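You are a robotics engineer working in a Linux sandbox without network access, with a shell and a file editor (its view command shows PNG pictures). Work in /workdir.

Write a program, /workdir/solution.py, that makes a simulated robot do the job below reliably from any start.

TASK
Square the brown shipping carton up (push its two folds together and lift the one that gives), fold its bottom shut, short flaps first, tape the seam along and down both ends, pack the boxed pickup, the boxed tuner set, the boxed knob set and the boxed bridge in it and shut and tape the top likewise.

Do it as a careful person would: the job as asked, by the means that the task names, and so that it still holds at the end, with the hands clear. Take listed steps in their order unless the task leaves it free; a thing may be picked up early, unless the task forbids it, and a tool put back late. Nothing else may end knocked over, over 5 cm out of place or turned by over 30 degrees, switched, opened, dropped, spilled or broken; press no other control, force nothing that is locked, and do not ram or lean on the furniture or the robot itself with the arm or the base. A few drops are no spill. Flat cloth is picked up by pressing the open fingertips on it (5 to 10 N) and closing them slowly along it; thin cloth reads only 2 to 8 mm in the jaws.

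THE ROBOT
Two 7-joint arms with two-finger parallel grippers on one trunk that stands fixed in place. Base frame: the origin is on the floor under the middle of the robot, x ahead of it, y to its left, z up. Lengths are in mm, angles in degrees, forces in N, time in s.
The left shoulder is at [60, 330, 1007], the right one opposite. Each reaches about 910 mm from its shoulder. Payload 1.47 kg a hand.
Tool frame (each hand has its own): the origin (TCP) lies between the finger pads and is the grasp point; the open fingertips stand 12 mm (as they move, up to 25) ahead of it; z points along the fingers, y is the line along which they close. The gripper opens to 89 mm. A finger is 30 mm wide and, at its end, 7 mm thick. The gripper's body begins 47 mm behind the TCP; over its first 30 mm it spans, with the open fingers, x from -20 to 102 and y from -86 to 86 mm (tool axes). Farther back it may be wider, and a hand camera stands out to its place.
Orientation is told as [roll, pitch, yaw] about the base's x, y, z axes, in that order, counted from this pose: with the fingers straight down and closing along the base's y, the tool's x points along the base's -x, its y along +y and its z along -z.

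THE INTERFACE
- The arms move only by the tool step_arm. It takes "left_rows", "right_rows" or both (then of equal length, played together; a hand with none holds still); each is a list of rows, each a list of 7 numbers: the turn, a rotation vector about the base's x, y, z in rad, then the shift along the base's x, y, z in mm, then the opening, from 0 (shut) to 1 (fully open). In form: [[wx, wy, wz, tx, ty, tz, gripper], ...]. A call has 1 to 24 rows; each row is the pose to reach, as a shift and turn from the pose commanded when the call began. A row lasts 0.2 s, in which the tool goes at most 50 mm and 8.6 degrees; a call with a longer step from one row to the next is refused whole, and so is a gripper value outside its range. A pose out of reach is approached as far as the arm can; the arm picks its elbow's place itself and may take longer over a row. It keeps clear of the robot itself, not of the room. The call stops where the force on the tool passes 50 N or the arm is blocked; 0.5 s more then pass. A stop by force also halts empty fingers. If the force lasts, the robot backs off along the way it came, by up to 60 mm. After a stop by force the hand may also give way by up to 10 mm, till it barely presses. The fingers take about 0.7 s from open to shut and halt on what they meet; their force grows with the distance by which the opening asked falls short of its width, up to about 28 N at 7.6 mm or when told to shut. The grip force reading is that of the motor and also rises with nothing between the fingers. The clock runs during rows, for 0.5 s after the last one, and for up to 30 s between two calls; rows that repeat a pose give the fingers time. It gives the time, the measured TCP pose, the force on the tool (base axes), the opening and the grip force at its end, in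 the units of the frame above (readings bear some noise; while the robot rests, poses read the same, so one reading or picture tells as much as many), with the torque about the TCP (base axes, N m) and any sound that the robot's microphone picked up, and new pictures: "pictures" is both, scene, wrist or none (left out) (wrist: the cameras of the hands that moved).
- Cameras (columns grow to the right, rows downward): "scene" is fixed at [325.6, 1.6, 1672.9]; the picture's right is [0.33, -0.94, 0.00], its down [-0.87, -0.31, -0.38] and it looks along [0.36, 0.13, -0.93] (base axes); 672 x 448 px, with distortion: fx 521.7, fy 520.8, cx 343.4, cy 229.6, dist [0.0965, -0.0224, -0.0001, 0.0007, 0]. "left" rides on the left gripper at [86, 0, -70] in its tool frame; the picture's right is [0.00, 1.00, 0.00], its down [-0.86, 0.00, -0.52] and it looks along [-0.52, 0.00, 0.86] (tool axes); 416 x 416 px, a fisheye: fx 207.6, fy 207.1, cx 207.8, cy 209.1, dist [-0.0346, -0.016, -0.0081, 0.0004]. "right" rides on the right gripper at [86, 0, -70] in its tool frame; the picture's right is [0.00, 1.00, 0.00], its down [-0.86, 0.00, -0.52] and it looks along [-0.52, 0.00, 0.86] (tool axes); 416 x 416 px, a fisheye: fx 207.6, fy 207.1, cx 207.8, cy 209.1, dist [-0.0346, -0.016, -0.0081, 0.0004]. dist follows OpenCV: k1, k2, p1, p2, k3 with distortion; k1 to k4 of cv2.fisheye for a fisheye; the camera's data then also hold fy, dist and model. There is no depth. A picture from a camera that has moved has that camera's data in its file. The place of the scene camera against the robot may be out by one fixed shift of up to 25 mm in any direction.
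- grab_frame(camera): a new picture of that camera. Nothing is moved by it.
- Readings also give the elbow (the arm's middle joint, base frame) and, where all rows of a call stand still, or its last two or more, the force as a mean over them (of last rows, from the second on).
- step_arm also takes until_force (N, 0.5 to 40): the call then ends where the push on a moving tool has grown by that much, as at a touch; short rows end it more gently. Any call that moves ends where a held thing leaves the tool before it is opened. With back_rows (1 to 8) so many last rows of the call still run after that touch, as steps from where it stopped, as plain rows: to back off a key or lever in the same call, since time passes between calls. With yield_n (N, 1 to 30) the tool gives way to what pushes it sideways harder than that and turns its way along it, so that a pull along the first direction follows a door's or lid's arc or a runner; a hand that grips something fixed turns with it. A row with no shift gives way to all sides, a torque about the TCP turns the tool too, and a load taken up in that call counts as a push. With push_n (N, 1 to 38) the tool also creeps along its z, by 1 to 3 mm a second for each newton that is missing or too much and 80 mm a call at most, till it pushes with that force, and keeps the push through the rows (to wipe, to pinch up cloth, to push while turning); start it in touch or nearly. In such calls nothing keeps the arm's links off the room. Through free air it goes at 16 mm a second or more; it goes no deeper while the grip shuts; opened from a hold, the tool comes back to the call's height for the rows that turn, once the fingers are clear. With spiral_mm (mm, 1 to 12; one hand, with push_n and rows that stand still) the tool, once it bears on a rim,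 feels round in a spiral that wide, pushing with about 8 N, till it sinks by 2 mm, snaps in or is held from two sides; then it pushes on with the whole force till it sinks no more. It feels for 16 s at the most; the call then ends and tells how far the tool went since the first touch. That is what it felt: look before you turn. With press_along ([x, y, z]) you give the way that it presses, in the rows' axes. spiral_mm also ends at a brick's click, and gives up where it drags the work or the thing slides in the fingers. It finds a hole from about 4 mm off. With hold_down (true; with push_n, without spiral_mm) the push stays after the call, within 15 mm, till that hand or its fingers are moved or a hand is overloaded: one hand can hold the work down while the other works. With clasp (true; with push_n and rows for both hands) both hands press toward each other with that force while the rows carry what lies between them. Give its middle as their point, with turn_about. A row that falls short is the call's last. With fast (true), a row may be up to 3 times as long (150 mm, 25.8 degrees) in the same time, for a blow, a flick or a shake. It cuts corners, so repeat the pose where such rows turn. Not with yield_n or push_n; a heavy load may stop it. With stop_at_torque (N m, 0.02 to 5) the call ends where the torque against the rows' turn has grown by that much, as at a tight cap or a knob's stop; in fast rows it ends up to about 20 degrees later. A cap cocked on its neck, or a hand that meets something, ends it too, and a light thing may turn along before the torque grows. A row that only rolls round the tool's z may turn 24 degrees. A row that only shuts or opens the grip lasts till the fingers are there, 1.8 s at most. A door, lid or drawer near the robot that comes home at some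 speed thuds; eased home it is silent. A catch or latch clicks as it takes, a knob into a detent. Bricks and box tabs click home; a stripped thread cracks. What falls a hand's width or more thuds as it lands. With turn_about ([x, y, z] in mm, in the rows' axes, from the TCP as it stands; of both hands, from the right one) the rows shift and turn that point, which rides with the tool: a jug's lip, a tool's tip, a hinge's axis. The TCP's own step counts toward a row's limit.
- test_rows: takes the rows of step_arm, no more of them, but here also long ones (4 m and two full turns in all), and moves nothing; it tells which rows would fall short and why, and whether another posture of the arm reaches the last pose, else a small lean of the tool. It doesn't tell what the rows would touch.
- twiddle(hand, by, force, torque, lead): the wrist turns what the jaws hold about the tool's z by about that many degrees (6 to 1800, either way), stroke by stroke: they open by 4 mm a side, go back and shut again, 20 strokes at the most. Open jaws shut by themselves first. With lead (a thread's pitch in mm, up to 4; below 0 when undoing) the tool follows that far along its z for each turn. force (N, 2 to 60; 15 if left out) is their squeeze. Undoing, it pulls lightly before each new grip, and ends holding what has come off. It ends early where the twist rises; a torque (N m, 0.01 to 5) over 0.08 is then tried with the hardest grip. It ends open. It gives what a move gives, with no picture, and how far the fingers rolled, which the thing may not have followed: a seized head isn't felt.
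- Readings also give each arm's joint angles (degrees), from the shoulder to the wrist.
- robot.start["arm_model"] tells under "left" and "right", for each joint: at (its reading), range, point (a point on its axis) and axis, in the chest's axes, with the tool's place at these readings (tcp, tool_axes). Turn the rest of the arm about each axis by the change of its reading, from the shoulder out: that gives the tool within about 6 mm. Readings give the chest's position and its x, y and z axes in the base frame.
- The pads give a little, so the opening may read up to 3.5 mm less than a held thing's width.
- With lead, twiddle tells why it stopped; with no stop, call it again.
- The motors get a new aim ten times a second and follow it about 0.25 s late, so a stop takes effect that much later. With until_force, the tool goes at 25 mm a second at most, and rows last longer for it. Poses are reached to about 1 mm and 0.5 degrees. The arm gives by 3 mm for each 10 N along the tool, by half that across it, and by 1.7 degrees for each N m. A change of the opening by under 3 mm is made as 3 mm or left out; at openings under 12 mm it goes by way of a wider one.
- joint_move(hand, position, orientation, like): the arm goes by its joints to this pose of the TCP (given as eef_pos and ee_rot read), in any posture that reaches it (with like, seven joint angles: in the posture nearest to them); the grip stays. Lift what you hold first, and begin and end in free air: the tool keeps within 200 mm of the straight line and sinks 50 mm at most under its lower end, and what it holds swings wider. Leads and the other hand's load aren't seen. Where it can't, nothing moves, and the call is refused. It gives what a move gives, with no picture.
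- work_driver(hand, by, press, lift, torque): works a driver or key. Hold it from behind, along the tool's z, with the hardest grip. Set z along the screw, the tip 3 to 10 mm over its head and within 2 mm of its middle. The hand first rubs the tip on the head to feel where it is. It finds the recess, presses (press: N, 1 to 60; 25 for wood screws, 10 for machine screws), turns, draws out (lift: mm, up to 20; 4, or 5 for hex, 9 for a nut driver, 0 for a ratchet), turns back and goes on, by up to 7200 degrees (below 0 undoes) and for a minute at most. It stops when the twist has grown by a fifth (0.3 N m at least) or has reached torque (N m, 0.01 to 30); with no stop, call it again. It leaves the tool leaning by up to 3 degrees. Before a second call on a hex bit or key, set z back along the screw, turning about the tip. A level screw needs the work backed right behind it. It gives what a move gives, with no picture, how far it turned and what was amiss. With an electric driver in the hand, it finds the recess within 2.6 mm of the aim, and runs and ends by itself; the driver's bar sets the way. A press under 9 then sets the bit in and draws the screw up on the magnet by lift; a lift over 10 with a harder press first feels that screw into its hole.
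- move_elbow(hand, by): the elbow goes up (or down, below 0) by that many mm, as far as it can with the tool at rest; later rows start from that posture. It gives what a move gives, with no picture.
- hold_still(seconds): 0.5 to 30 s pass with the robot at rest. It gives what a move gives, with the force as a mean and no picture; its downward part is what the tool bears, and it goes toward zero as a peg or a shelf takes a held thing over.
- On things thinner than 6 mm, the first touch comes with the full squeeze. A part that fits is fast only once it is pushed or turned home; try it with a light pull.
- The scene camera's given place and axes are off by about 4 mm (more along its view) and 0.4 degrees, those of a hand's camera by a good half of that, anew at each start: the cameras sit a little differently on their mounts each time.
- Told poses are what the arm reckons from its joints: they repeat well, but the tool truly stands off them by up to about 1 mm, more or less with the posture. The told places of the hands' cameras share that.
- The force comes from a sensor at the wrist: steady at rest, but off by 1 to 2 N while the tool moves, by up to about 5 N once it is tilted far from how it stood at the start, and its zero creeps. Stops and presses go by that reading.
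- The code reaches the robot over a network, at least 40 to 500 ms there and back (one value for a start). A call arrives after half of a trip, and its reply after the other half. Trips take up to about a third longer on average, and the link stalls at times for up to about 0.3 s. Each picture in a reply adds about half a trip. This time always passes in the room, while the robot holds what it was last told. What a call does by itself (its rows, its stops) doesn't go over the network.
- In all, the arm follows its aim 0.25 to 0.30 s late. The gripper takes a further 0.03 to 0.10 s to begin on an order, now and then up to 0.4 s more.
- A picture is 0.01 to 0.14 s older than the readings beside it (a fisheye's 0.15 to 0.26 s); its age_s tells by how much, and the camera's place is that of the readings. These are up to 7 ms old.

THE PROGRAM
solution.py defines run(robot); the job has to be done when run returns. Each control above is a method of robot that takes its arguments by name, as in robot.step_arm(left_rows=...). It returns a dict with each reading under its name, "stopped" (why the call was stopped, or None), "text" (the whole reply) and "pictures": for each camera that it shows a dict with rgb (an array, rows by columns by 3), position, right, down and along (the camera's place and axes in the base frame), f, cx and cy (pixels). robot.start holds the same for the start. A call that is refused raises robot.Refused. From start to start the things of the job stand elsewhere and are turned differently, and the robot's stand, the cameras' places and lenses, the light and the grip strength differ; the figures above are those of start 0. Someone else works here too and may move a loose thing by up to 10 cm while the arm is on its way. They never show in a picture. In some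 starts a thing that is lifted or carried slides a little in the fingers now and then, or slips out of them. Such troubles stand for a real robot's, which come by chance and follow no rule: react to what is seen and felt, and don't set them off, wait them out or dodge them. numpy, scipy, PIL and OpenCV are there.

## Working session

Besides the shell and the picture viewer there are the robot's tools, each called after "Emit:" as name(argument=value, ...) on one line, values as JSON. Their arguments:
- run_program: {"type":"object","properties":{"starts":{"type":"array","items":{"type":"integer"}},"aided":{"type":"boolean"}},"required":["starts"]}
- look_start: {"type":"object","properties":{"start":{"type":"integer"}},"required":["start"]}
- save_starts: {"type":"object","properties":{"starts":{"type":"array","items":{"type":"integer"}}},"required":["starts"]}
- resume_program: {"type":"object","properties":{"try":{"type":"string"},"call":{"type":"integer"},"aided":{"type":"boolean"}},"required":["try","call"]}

Start 0 reads:
time: 0.0
left_eef_pos: [491.5, 310.5, 1037.1]
left_ee_rot: [0.0, 0.0, 0.0]
left_ft_force: [0.0, 0.0, 0.0]
left_ft_torque: [0.0, 0.0, 0.0]
left_grip_width: 88.9
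left_grip_force: 0.1
left_joint angles: [73.8, -21.9, -61.1, 114.5, -19.6, 77.2, -160.9]
left_elbow: [79.9, 424.9, 1287.9]
right_eef_pos: [381.9, -88.6, 1068.8]
right_ee_rot: [0.1, 0.0, -0.2]
right_ft_force: [0.0, 0.0, 0.0]
right_ft_torque: [0.0, 0.0, 0.0]
right_grip_width: 88.9
right_grip_force: 0.0
right_joint angles: [46.2, -15.1, -8.1, 115.7, -2.1, 79.2, -141.1]
right_elbow: [47.1, -354.1, 1302.8]
chest position: [0.0, 0.1, 1007.1]
chest axes: [[1.0, 0.0, 0.0], [0.0, 1.0, 0.0], [0.0, 0.0, 1.0]]
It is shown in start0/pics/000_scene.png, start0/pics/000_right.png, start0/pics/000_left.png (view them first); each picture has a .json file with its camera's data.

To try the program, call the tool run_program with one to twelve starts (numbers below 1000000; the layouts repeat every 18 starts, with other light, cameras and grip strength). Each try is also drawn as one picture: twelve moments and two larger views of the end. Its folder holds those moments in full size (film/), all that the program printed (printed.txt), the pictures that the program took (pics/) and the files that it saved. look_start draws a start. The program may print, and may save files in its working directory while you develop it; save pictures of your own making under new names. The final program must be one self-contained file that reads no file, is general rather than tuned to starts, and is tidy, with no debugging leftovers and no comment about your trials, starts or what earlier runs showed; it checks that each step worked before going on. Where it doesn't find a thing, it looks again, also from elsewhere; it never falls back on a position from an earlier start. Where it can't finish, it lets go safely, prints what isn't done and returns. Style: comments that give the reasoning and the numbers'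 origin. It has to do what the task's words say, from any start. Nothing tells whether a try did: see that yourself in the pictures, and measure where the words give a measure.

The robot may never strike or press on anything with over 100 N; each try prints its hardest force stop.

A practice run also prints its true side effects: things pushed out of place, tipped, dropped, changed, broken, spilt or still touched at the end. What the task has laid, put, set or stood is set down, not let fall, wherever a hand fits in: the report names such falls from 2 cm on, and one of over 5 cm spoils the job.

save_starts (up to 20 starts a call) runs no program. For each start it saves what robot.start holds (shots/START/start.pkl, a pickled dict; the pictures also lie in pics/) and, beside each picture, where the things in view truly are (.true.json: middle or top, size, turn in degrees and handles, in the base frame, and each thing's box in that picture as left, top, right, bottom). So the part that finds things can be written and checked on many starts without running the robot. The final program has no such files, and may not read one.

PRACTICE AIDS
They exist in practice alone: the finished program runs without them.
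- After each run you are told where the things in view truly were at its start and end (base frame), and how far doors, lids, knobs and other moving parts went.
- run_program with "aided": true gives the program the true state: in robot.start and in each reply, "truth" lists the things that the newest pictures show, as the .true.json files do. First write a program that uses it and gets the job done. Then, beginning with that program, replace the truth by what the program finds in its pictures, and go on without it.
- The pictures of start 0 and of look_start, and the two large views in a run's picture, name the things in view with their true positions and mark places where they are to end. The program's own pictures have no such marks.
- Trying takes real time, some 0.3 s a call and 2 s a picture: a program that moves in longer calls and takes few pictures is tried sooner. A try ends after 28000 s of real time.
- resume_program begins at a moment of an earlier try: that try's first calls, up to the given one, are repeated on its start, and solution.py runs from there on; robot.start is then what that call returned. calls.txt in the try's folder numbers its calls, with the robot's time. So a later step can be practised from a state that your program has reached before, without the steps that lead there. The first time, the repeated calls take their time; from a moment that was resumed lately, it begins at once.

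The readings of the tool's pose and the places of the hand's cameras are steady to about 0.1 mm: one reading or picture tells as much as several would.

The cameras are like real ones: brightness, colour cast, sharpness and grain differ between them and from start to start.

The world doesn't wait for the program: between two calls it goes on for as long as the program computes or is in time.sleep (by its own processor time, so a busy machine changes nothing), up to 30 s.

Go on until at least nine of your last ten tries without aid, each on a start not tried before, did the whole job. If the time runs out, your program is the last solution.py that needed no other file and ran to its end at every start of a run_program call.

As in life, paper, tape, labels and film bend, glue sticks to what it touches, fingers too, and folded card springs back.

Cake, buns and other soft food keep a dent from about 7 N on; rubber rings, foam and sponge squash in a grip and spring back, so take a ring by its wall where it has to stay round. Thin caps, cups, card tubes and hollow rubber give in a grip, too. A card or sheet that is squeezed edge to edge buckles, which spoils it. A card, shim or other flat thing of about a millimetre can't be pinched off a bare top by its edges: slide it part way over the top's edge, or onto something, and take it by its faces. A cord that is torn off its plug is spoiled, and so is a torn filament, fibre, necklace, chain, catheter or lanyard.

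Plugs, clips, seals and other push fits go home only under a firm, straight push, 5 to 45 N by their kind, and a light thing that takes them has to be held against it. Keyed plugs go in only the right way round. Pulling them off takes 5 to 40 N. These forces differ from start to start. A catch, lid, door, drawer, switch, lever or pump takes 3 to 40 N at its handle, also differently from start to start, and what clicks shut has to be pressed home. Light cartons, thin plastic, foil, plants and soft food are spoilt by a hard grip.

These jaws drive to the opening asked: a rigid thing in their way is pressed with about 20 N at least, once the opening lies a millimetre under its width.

```bash
cd /workdir; ls -laR . | head -50; cat start0/pics/*.json; nproc; free -g; python3 -V; pip list 2>/dev/null
```

```text
.:
total 16
drwxr-xr-x  4 agent agent 4096 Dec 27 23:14 .
drwxr-xr-x 22 root  root  4096 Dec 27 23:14 ..
drwxr-xr-x  2 agent agent 4096 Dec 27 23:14 pics
drwxr-xr-x  3 agent agent 4096 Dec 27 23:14 start0

./pics:
total 8
drwxr-xr-x 2 agent agent 4096 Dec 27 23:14 .
drwxr-xr-x 4 agent agent 4096 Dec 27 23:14 ..

./start0:
total 12
drwxr-xr-x 3 agent agent 4096 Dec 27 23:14 .
drwxr-xr-x 4 agent agent 4096 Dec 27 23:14 ..
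drwxr-xr-x 2 agent agent 4096 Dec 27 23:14 pics

./start0/pics:
total 984
drwxr-xr-x 2 agent agent   4096 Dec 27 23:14 .
drwxr-xr-x 3 agent agent   4096 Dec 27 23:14 ..
-rw-r--r-- 1 agent agent    270 Jan  1  1970 000_left.json
-rw-r--r-- 1 agent agent 294088 Jan  1  1970 000_left.png
-rw-r--r-- 1 agent agent    271 Jan  1  1970 000_right.json
-rw-r--r-- 1 agent agent 223183 Jan  1  1970 000_right.png
-rw-r--r-- 1 agent agent    272 Jan  1  1970 000_scene.json
-rw-r--r-- 1 agent agent 463262 Jan  1  1970 000_scene.png
{"position": [405.6, 309.3, 1106.9], "right": [-0.0005, 1.0, 0.0003], "down": [0.8563, 0.0002, 0.5165], "along": [0.5165, 0.0004, -0.8563], "f": 207.6, "cx": 207.8, "cy": 209.1, "fy": 207.1, "dist": [-0.0346, -0.016, -0.0081, 0.0004], "model": "fisheye", "age_s": 0.255}{"position": [296.7, -88.3, 1138.6], "right": [0.0034, 1.0, 0.0014], "down": [0.8569, -0.0036, 0.5155], "along": [0.5155, -0.0005, -0.8569], "f": 207.6, "cx": 207.8, "cy": 209.1, "fy": 207.1, "dist": [-0.0346, -0.016, -0.0081, 0.0004], "model": "fisheye", "age_s": 0.174}{"position": [325.6, 1.6, 1672.9], "right": [0.3316, -0.9434, 0.0], "down": [-0.873, -0.3068, -0.3792], "along": [0.3578, 0.1258, -0.9253], "f": 521.7, "cx": 343.4, "cy": 229.6, "fy": 520.8, "dist": [0.0965, -0.0224, -0.0001, 0.0007, 0], "model": "radial", "age_s": 0.042}2
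               total        used        free      shared  buff/cache   available
Mem:               3           0           3           0           0           3
Swap:              0           0           0
Python 3.13.15
```

View /workdir/start0/pics/000_scene.png

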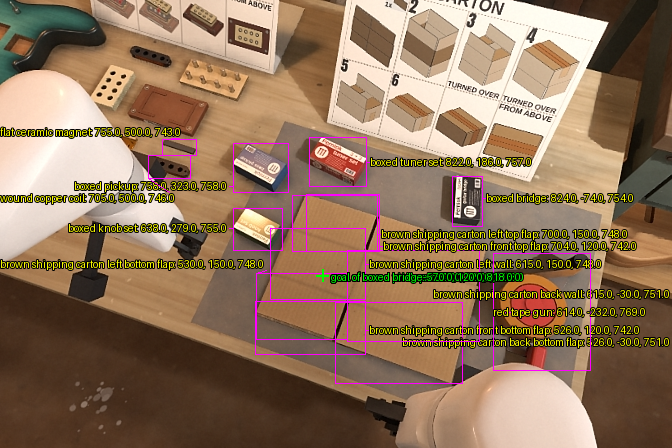

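View /workdir/start0/pics/000_left.png

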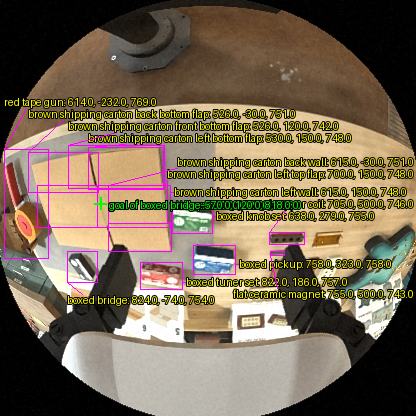

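View /workdir/start0/pics/000_right.png

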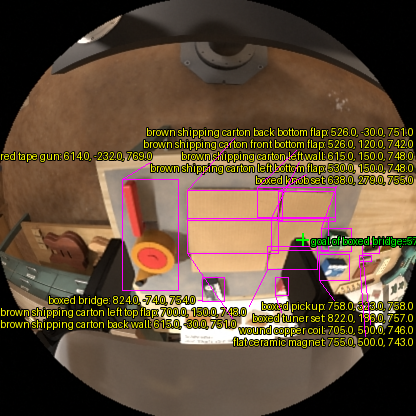

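Emit:
save_starts(starts=[0,1,2,3,4,5,6,7,8,9,10,11,12,13,14,15,16,17])

```text
shots/0: start.pkl, pics/000_scene.true.json, pics/000_right.true.json, pics/000_left.true.json
shots/1: start.pkl, pics/000_scene.true.json, pics/000_right.true.json, pics/000_left.true.json
shots/2: start.pkl, pics/000_scene.true.json, pics/000_right.true.json, pics/000_left.true.json
shots/3: start.pkl, pics/000_scene.true.json, pics/000_right.true.json, pics/000_left.true.json
shots/4: start.pkl, pics/000_scene.true.json, pics/000_right.true.json, pics/000_left.true.json
shots/5: start.pkl, pics/000_scene.true.json, pics/000_right.true.json, pics/000_left.true.json
shots/6: start.pkl, pics/000_scene.true.json, pics/000_right.true.json, pics/000_left.true.json
shots/7: start.pkl, pics/000_scene.true.json, pics/000_right.true.json, pics/000_left.true.json
shots/8: start.pkl, pics/000_scene.true.json, pics/000_right.true.json, pics/000_left.true.json
shots/9: start.pkl, pics/000_scene.true.json, pics/000_right.true.json, pics/000_left.true.json
shots/10: start.pkl, pics/000_scene.true.json, pics/000_right.true.json, pics/000_left.true.json
shots/11: start.pkl, pics/000_scene.true.json, pics/000_right.true.json, pics/000_left.true.json
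shots/12: start.pkl, pics/000_scene.true.json, pics/000_right.true.json, pics/000_left.true.json
shots/13: start.pkl, pics/000_scene.true.json, pics/000_right.true.json, pics/000_left.true.json
shots/14: start.pkl, pics/000_scene.true.json, pics/000_right.true.json, pics/000_left.true.json
shots/15: start.pkl, pics/000_scene.true.json, pics/000_right.true.json, pics/000_left.true.json
shots/16: start.pkl, pics/000_scene.true.json, pics/000_right.true.json, pics/000_left.true.json
shots/17: start.pkl, pics/000_scene.true.json, pics/000_right.true.json, pics/000_left.true.json
```

```bash
cd /workdir; ls -R shots/0; python3 -c "
import json
for n in ['scene','left','right']:
    d=json.load(open(f'shots/0/pics/000_{n}.true.json'))
    print(n, type(d))
    for t in (d if isinstance(d,list) else d.items()): print(t)
"
python3 -c "
import pickle
d=pickle.load(open('shots/0/start.pkl','rb'))
for k,v in d.items():
    if k=='pictures':
        for c,p in v.items(): print(c,{a:(b if a!='rgb' else b.shape) for a,b in p.items()})
    else: print(k,repr(v))
"
```

```text
shots/0:
pics
start.pkl

shots/0/pics:
000_left.json
000_left.png
000_left.true.json
000_right.json
000_right.png
000_right.true.json
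000_scene.json
000_scene.png
000_scene.true.json
scene <class 'dict'>
('time_s', 0.0)
('things', [{'name': 'boxed pickup', 'centre': [758.0, 323.0, 758.0], 'size': [90.0, 52.0, 36.0], 'yaw': 79.0, 'tilt': 0, 'foot_top_z': [740.0, 776.0], 'box': [233, 143, 288, 192]}, {'name': 'brown shipping carton inside', 'top': [570.0, 120.0, 818.0], 'size': [198.0, 138.0], 'yaw': -90.0}, {'name': 'boxed tuner set', 'centre': [822.0, 186.0, 757.0], 'size': [100.0, 50.0, 34.0], 'yaw': -99.0, 'tilt': 0, 'foot_top_z': [740.0, 774.0], 'box': [309, 137, 366, 186]}, {'name': 'boxed knob set', 'centre': [638.0, 279.0, 755.0], 'size': [75.0, 45.0, 30.0], 'yaw': 81.0, 'tilt': 0, 'foot_top_z': [740.0, 770.0], 'box': [233, 208, 282, 250]}, {'name': 'boxed bridge', 'centre': [824.0, -74.0, 754.0], 'size': [88.0, 48.0, 28.0], 'yaw': 12.0, 'tilt': 0, 'foot_top_z': [740.0, 768.0], 'box': [452, 176, 482, 226]}, {'name': 'brown shipping carton left bottom flap', 'centre': [530.0, 150.0, 748.0], 'handles': [[500.0, 126.0, 749.0]], 'moves': 'turns', 'axis': [0.0, -1.0, 0.03], 'pivot': [568.0, 150.0, 748.0], 'now': 0.0, 'shut_open': [90.0, 0.0], 'box': [256, 273, 347, 339]}, {'name': 'brown shipping carton left wall', 'centre': [615.0, 150.0, 748.0], 'moves': 'turns', 'axis': [-1.0, 0.0, 0.0], 'pivot': [615.0, 75.0, 749.0], 'now': 2.0, 'shut_open': [90.0, 0.0], 'box': [270, 228, 365, 299]}, {'name': 'brown shipping carton front bottom flap', 'centre': [526.0, 120.0, 742.0], 'handles': [[496.0, 154.0, 742.0]], 'moves': 'turns', 'axis': [0.0, 1.0, 0.0], 'pivot': [564.0, 120.0, 742.0], 'now': 0.0, 'shut_open': [90.0, 0.0], 'box': [255, 301, 365, 354]}, {'name': 'brown shipping carton back bottom flap', 'centre': [526.0, -30.0, 751.0], 'handles': [[496.0, -64.0, 751.0]], 'moves': 'turns', 'axis': [0.0, -1.0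, 0.0], 'pivot': [564.0, -30.0, 751.0], 'now': 0.0, 'shut_open': [90.0, 0.0], 'box': [335, 302, 462, 383]}, {'name': 'brown shipping carton left top flap', 'centre': [700.0, 150.0, 748.0], 'handles': [[730.0, 150.0, 748.0]], 'moves': 'turns', 'axis': [0.0, 1.0, -0.03], 'pivot': [662.0, 150.0, 748.0], 'now': 0.0, 'shut_open': [90.0, 0.0], 'box': [292, 195, 377, 251]}, {'name': 'brown shipping carton back wall', 'centre': [615.0, -30.0, 751.0], 'moves': 'turns', 'axis': [-1.0, 0.0, 0.0], 'pivot': [615.0, -135.0, 749.0], 'now': 178.0, 'shut_open': [90.0, 0.0], 'box': [347, 250, 479, 341]}, {'name': 'wound copper coil', 'centre': [705.0, 500.0, 746.0], 'size': [89.0, 22.0, 12.0], 'yaw': -90.0, 'tilt': 0, 'foot_top_z': [740.0, 752.0], 'box': [148, 155, 190, 178]}, {'name': 'brown shipping carton front top flap', 'centre': [704.0, 120.0, 742.0], 'handles': [[734.0, 120.0, 742.0]], 'moves': 'turns', 'axis': [0.0, -1.0, 0.0], 'pivot': [666.0, 120.0, 742.0], 'now': 0.0, 'shut_open': [90.0, 0.0], 'box': [306, 194, 379, 251]}, {'name': 'red tape gun', 'centre': [614.0, -232.0, 769.0], 'size': [307.0, 125.0, 58.0], 'yaw': 0.0, 'tilt': 0, 'foot_top_z': [740.0, 798.0], 'handles': [[520.0, -249.0, 769.0]], 'box': [493, 253, 590, 370]}, {'name': 'flat ceramic magnet', 'centre': [755.0, 500.0, 743.0], 'size': [66.0, 12.0, 6.0], 'yaw': -90.0, 'tilt': 0, 'foot_top_z': [740.0, 746.0], 'box': [162, 139, 196, 155]}])
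left <class 'dict'>
('time_s', 0.0)
('things', [{'name': 'boxed pickup', 'centre': [758.0, 323.0, 758.0], 'size': [90.0, 52.0, 36.0], 'yaw': 79.0, 'tilt': 0, 'foot_top_z': [740.0, 776.0], 'box': [193, 245, 235, 274]}, {'name': 'brown shipping carton inside', 'top': [570.0, 120.0, 818.0], 'size': [198.0, 138.0], 'yaw': -90.0}, {'name': 'boxed tuner set', 'centre': [822.0, 186.0, 757.0], 'size': [100.0, 50.0, 34.0], 'yaw': -99.0, 'tilt': 0, 'foot_top_z': [740.0, 774.0], 'box': [140, 262, 182, 289]}, {'name': 'boxed knob set', 'centre': [638.0, 279.0, 755.0], 'size': [75.0, 45.0, 30.0], 'yaw': 81.0, 'tilt': 0, 'foot_top_z': [740.0, 770.0], 'box': [172, 202, 212, 233]}, {'name': 'boxed bridge', 'centre': [824.0, -74.0, 754.0], 'size': [88.0, 48.0, 28.0], 'yaw': 12.0, 'tilt': 0, 'foot_top_z': [740.0, 768.0], 'box': [67, 251, 97, 282]}, {'name': 'brown shipping carton left bottom flap', 'centre': [530.0, 150.0, 748.0], 'handles': [[500.0, 126.0, 749.0]], 'moves': 'turns', 'axis': [0.0, -1.0, 0.03], 'pivot': [568.0, 150.0, 748.0], 'now': 0.0, 'shut_open': [90.0, 0.0], 'box': [88, 147, 163, 189]}, {'name': 'brown shipping carton left wall', 'centre': [615.0, 150.0, 748.0], 'moves': 'turns', 'axis': [-1.0, 0.0, 0.0], 'pivot': [615.0, 75.0, 749.0], 'now': 2.0, 'shut_open': [90.0, 0.0], 'box': [97, 185, 170, 227]}, {'name': 'brown shipping carton front bottom flap', 'centre': [526.0, 120.0, 742.0], 'handles': [[496.0, 154.0, 742.0]], 'moves': 'turns', 'axis': [0.0, 1.0, 0.0], 'pivot': [564.0, 120.0, 742.0], 'now': 0.0, 'shut_open': [90.0, 0.0], 'box': [68, 145, 164, 188]}, {'name': 'brown shipping carton back bottom flap', 'centre': [526.0, -30.0, 751.0], 'handles': [[496.0, -64.0, 751.0]], 'moves': 'turns', 'axis': [0.0, -1.0, 0.0], 'pivot': [564.0, -30.0, 751.0], 'now': 0.0, 'shut_open':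 [90.0, 0.0], 'box': [28, 152, 98, 192]}, {'name': 'brown shipping carton left top flap', 'centre': [700.0, 150.0, 748.0], 'handles': [[730.0, 150.0, 748.0]], 'moves': 'turns', 'axis': [0.0, 1.0, -0.03], 'pivot': [662.0, 150.0, 748.0], 'now': 0.0, 'shut_open': [90.0, 0.0], 'box': [108, 223, 171, 251]}, {'name': 'brown shipping carton back wall', 'centre': [615.0, -30.0, 751.0], 'moves': 'turns', 'axis': [-1.0, 0.0, 0.0], 'pivot': [615.0, -135.0, 749.0], 'now': 178.0, 'shut_open': [90.0, 0.0], 'box': [37, 185, 108, 227]}, {'name': 'wound copper coil', 'centre': [705.0, 500.0, 746.0], 'size': [89.0, 22.0, 12.0], 'yaw': -90.0, 'tilt': 0, 'foot_top_z': [740.0, 752.0], 'box': [269, 232, 304, 244]}, {'name': 'brown shipping carton front top flap', 'centre': [704.0, 120.0, 742.0], 'handles': [[734.0, 120.0, 742.0]], 'moves': 'turns', 'axis': [0.0, -1.0, 0.0], 'pivot': [666.0, 120.0, 742.0], 'now': 0.0, 'shut_open': [90.0, 0.0]}, {'name': 'red tape gun', 'centre': [614.0, -232.0, 769.0], 'size': [307.0, 125.0, 58.0], 'yaw': 0.0, 'tilt': 0, 'foot_top_z': [740.0, 798.0], 'handles': [[520.0, -249.0, 769.0]], 'box': [4, 149, 48, 258]}, {'name': 'flat ceramic magnet', 'centre': [755.0, 500.0, 743.0], 'size': [66.0, 12.0, 6.0], 'yaw': -90.0, 'tilt': 0, 'foot_top_z': [740.0, 746.0], 'box': [270, 251, 284, 255]}])
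right <class 'dict'>
('time_s', 0.0)
('things', [{'name': 'boxed pickup', 'centre': [758.0, 323.0, 758.0], 'size': [90.0, 52.0, 36.0], 'yaw': 79.0, 'tilt': 0, 'foot_top_z': [740.0, 776.0], 'box': [319, 254, 349, 280]}, {'name': 'brown shipping carton inside', 'top': [570.0, 120.0, 818.0], 'size': [198.0, 138.0], 'yaw': -90.0}, {'name': 'boxed tuner set', 'centre': [822.0, 186.0, 757.0], 'size': [100.0, 50.0, 34.0], 'yaw': -99.0, 'tilt': 0, 'foot_top_z': [740.0, 774.0], 'box': [275, 277, 288, 295]}, {'name': 'boxed knob set', 'centre': [638.0, 279.0, 755.0], 'size': [75.0, 45.0, 30.0], 'yaw': 81.0, 'tilt': 0, 'foot_top_z': [740.0, 770.0], 'box': [321, 228, 351, 251]}, {'name': 'boxed bridge', 'centre': [824.0, -74.0, 754.0], 'size': [88.0, 48.0, 28.0], 'yaw': 12.0, 'tilt': 0, 'foot_top_z': [740.0, 768.0], 'box': [202, 277, 224, 301]}, {'name': 'brown shipping carton left bottom flap', 'centre': [530.0, 150.0, 748.0], 'handles': [[500.0, 126.0, 749.0]], 'moves': 'turns', 'axis': [0.0, -1.0, 0.03], 'pivot': [568.0, 150.0, 748.0], 'now': 0.0, 'shut_open': [90.0, 0.0], 'box': [278, 191, 335, 221]}, {'name': 'brown shipping carton left wall', 'centre': [615.0, 150.0, 748.0], 'moves': 'turns', 'axis': [-1.0, 0.0, 0.0], 'pivot': [615.0, 75.0, 749.0], 'now': 2.0, 'shut_open': [90.0, 0.0], 'box': [271, 218, 328, 250]}, {'name': 'brown shipping carton front bottom flap', 'centre': [526.0, 120.0, 742.0], 'handles': [[496.0, 154.0, 742.0]], 'moves': 'turns', 'axis': [0.0, 1.0, 0.0], 'pivot': [564.0, 120.0, 742.0], 'now': 0.0, 'shut_open': [90.0, 0.0], 'box': [257, 187, 335, 217]}, {'name': 'brown shipping carton back bottom flap', 'centre': [526.0, -30.0, 751.0], 'handles': [[496.0, -64.0, 751.0]], 'moves': 'turns', 'axis': [0.0, -1.0, 0.0], 'pivot': [564.0, -30.0, 751.0], 'now': 0.0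, 'shut_open': [90.0, 0.0], 'box': [187, 190, 282, 220]}, {'name': 'brown shipping carton left top flap', 'centre': [700.0, 150.0, 748.0], 'handles': [[730.0, 150.0, 748.0]], 'moves': 'turns', 'axis': [0.0, 1.0, -0.03], 'pivot': [662.0, 150.0, 748.0], 'now': 0.0, 'shut_open': [90.0, 0.0], 'box': [267, 246, 317, 269]}, {'name': 'brown shipping carton back wall', 'centre': [615.0, -30.0, 751.0], 'moves': 'turns', 'axis': [-1.0, 0.0, 0.0], 'pivot': [615.0, -135.0, 749.0], 'now': 178.0, 'shut_open': [90.0, 0.0], 'box': [187, 218, 278, 253]}, {'name': 'wound copper coil', 'centre': [705.0, 500.0, 746.0], 'size': [89.0, 22.0, 12.0], 'yaw': -90.0, 'tilt': 0, 'foot_top_z': [740.0, 752.0], 'box': [362, 243, 379, 253]}, {'name': 'brown shipping carton front top flap', 'centre': [704.0, 120.0, 742.0], 'handles': [[734.0, 120.0, 742.0]], 'moves': 'turns', 'axis': [0.0, -1.0, 0.0], 'pivot': [666.0, 120.0, 742.0], 'now': 0.0, 'shut_open': [90.0, 0.0]}, {'name': 'red tape gun', 'centre': [614.0, -232.0, 769.0], 'size': [307.0, 125.0, 58.0], 'yaw': 0.0, 'tilt': 0, 'foot_top_z': [740.0, 798.0], 'handles': [[520.0, -249.0, 769.0]], 'box': [122, 179, 178, 290]}, {'name': 'flat ceramic magnet', 'centre': [755.0, 500.0, 743.0], 'size': [66.0, 12.0, 6.0], 'yaw': -90.0, 'tilt': 0, 'foot_top_z': [740.0, 746.0], 'box': [359, 255, 371, 261]}])
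stopped None
text 'time: 0.0\nleft_eef_pos: [491.5, 310.5, 1037.1]\nleft_ee_rot: [0.0, 0.0, 0.0]\nleft_ft_force: [0.0, 0.0, 0.0]\nleft_ft_torque: [0.0, 0.0, 0.0]\nleft_grip_width: 88.9\nleft_grip_force: 0.1\nleft_joint angles: [73.8, -21.9, -61.1, 114.5, -19.6, 77.2, -160.9]\nleft_elbow: [79.9, 424.9, 1287.9]\nright_eef_pos: [381.9, -88.6, 1068.8]\nright_ee_rot: [0.1, 0.0, -0.2]\nright_ft_force: [0.0, 0.0, 0.0]\nright_ft_torque: [0.0, 0.0, 0.0]\nright_grip_width: 88.9\nright_grip_force: 0.0\nright_joint angles: [46.2, -15.1, -8.1, 115.7, -2.1, 79.2, -141.1]\nright_elbow: [47.1, -354.1, 1302.8]\nchest position: [0.0, 0.1, 1007.1]\nchest axes: [[1.0, 0.0, 0.0], [0.0, 1.0, 0.0], [0.0, 0.0, 1.0]]'
time 0.0
left_eef_pos [491.5, 310.5, 1037.1]
left_ee_rot [0.0, 0.0, 0.0]
left_ft_force [0.0, 0.0, 0.0]
left_ft_torque [0.0, 0.0, 0.0]
left_grip_width 88.9
left_grip_force 0.1
left_joint angles [73.8, -21.9, -61.1, 114.5, -19.6, 77.2, -160.9]
left_elbow [79.9, 424.9, 1287.9]
right_eef_pos [381.9, -88.6, 1068.8]
right_ee_rot [0.1, 0.0, -0.2]
right_ft_force [0.0, 0.0, 0.0]
right_ft_torque [0.0, 0.0, 0.0]
right_grip_width 88.9
right_grip_force 0.0
right_joint angles [46.2, -15.1, -8.1, 115.7, -2.1, 79.2, -141.1]
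right_elbow [47.1, -354.1, 1302.8]
chest position [0.0, 0.1, 1007.1]
chest axes [[1.0, 0.0, 0.0], [0.0, 1.0, 0.0], [0.0, 0.0, 1.0]]
scene {'position': array([3.2560e+02, 1.6000e+00, 1.6729e+03]), 'right': array([ 0.3316, -0.9434,  0.    ]), 'down': array([-0.873 , -0.3068, -0.3792]), 'along': array([ 0.3578,  0.1258, -0.9253]), 'f': 521.7, 'cx': 343.4, 'cy': 229.6, 'fy': 520.8, 'dist': array([ 0.0965, -0.0224, -0.0001,  0.0007,  0.    ]), 'model': 'radial', 'age_s': 0.042, 'rgb': (448, 672, 3)}
right {'position': array([ 296.7,  -88.3, 1138.6]), 'right': array([0.0034, 1.    , 0.0014]), 'down': array([ 0.8569, -0.0036,  0.5155]), 'along': array([ 5.155e-01, -5.000e-04, -8.569e-01]), 'f': 207.6, 'cx': 207.8, 'cy': 209.1, 'fy': 207.1, 'dist': array([-0.0346, -0.016 , -0.0081,  0.0004]), 'model': 'fisheye', 'age_s': 0.174, 'rgb': (416, 416, 3)}
left {'position': array([ 405.6,  309.3, 1106.9]), 'right': array([-5.e-04,  1.e+00,  3.e-04]), 'down': array([8.563e-01, 2.000e-04, 5.165e-01]), 'along': array([ 5.165e-01,  4.000e-04, -8.563e-01]), 'f': 207.6, 'cx': 207.8, 'cy': 209.1, 'fy': 207.1, 'dist': array([-0.0346, -0.016 , -0.0081,  0.0004]), 'model': 'fisheye', 'age_s': 0.255, 'rgb': (416, 416, 3)}
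arm_model {'left': {'at': [73.81, -21.9, -61.07, 114.52, -19.6, 77.22, -160.88], 'range': [[-175.0, 175.0], [-116.0, 118.0], [-175.0, 175.0], [-3.0, 181.0], [-175.0, 175.0], [-95.0, 178.0], [-175.0, 175.0]], 'point': [[60.0, 330.0, 0.0], [60.0, 330.0, 0.0], [29.5, 435.0, 271.9], [80.2, 425.1, 281.3], [419.6, 335.2, 276.9], [419.6, 335.2, 276.9], [491.5, 310.4, 179.9]], 'axis': [[0.0, 0.0, -1.0], [0.9603, 0.2789, 0.0], [0.104, -0.3582, -0.9278], [0.2381, 0.9147, -0.3265], [-0.9218, 0.3187, 0.2208], [0.3269, 0.945, 0.0007], [-0.0006, -0.0005, 1.0]], 'slides': [False, False, False, False, False, False, False], 'tcp': [491.6, 310.5, 30.1], 'tool_axes': [[-1.0, -0.0006, -0.0006], [-0.0006, 1.0, 0.0005], [0.0006, 0.0005, -1.0]]}, 'right': {'at': [46.18, -15.11, -8.12, 115.73, -2.05, 79.22, -141.09], 'range': [[-175.0, 175.0], [-116.0, 118.0], [-175.0, 175.0], [-3.0, 181.0], [-175.0, 175.0], [-95.0, 178.0], [-175.0, 175.0]], 'point': [[60.0, -330.0, 0.0], [60.0, -330.0, 0.0], [7.1, -385.1, 282.9], [47.2, -354.1, 296.4], [322.8, -136.7, 308.6], [322.8, -136.7, 308.6], [382.0, -89.0, 211.6]], 'axis': [[0.0, 0.0, 1.0], [-0.7216, 0.6924, 0.0], [-0.1805, -0.1881, 0.9654], [-0.6199, 0.7839, 0.0368], [0.7663, 0.6148, -0.1867], [-0.6255, 0.7802, 0.0017], [-0.0007, 0.0016, -1.0]], 'slides': [False, False, False, False, False, False, False], 'tcp': [381.9, -88.8, 61.8], 'tool_axes': [[-1.0, 0.0033, 0.0007], [0.0033, 1.0, 0.0016], [-0.0007, 0.0016, -1.0]]}}
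```

```bash
cd /workdir; mkdir -p tmp; cat > montage.py <<'E'
import sys
from PIL import Image, ImageDraw
def montage(files,out,cols=3,scale=1.0,labels=None):
    ims=[Image.open(f).convert('RGB') if isinstance(f,str) else f for f in files]
    ims=[i.resize((int(i.width*scale),int(i.height*scale)),Image.LANCZOS) for i in ims]
    w=max(i.width for i in ims);h=max(i.height for i in ims)
    rows=(len(ims)+cols-1)//cols
    M=Image.new('RGB',(w*cols,h*rows))
    d=ImageDraw.Draw(M)
    for k,i in enumerate(ims):
        M.paste(i,((k%cols)*w,(k//cols)*h))
        lab=labels[k] if labels else (files[k][-28:] if isinstance(files[k],str) else str(k))
        d.rectangle([(k%cols)*w,(k//cols)*h,(k%cols)*w+6*len(lab)+4,(k//cols)*h+12],fill=(0,0,0))
        d.text(((k%cols)*w+2,(k//cols)*h),lab,fill=(255,255,0))
    M.save(out)
if __name__=='__main__':
    montage(sys.argv[4:],sys.argv[1],int(sys.argv[2]),float(sys.argv[3]))
E
python3 montage.py tmp/m1.png 3 0.95 shots/{0,1,2,3,4,5,6,7,8}/pics/000_scene.png
python3 montage.py tmp/m2.png 3 0.95 shots/{9,10,11,12,13,14,15,16,17}/pics/000_scene.png
python3 montage.py tmp/s0.png 1 2.5 shots/0/pics/000_scene.png

```

```text
(no output)
```

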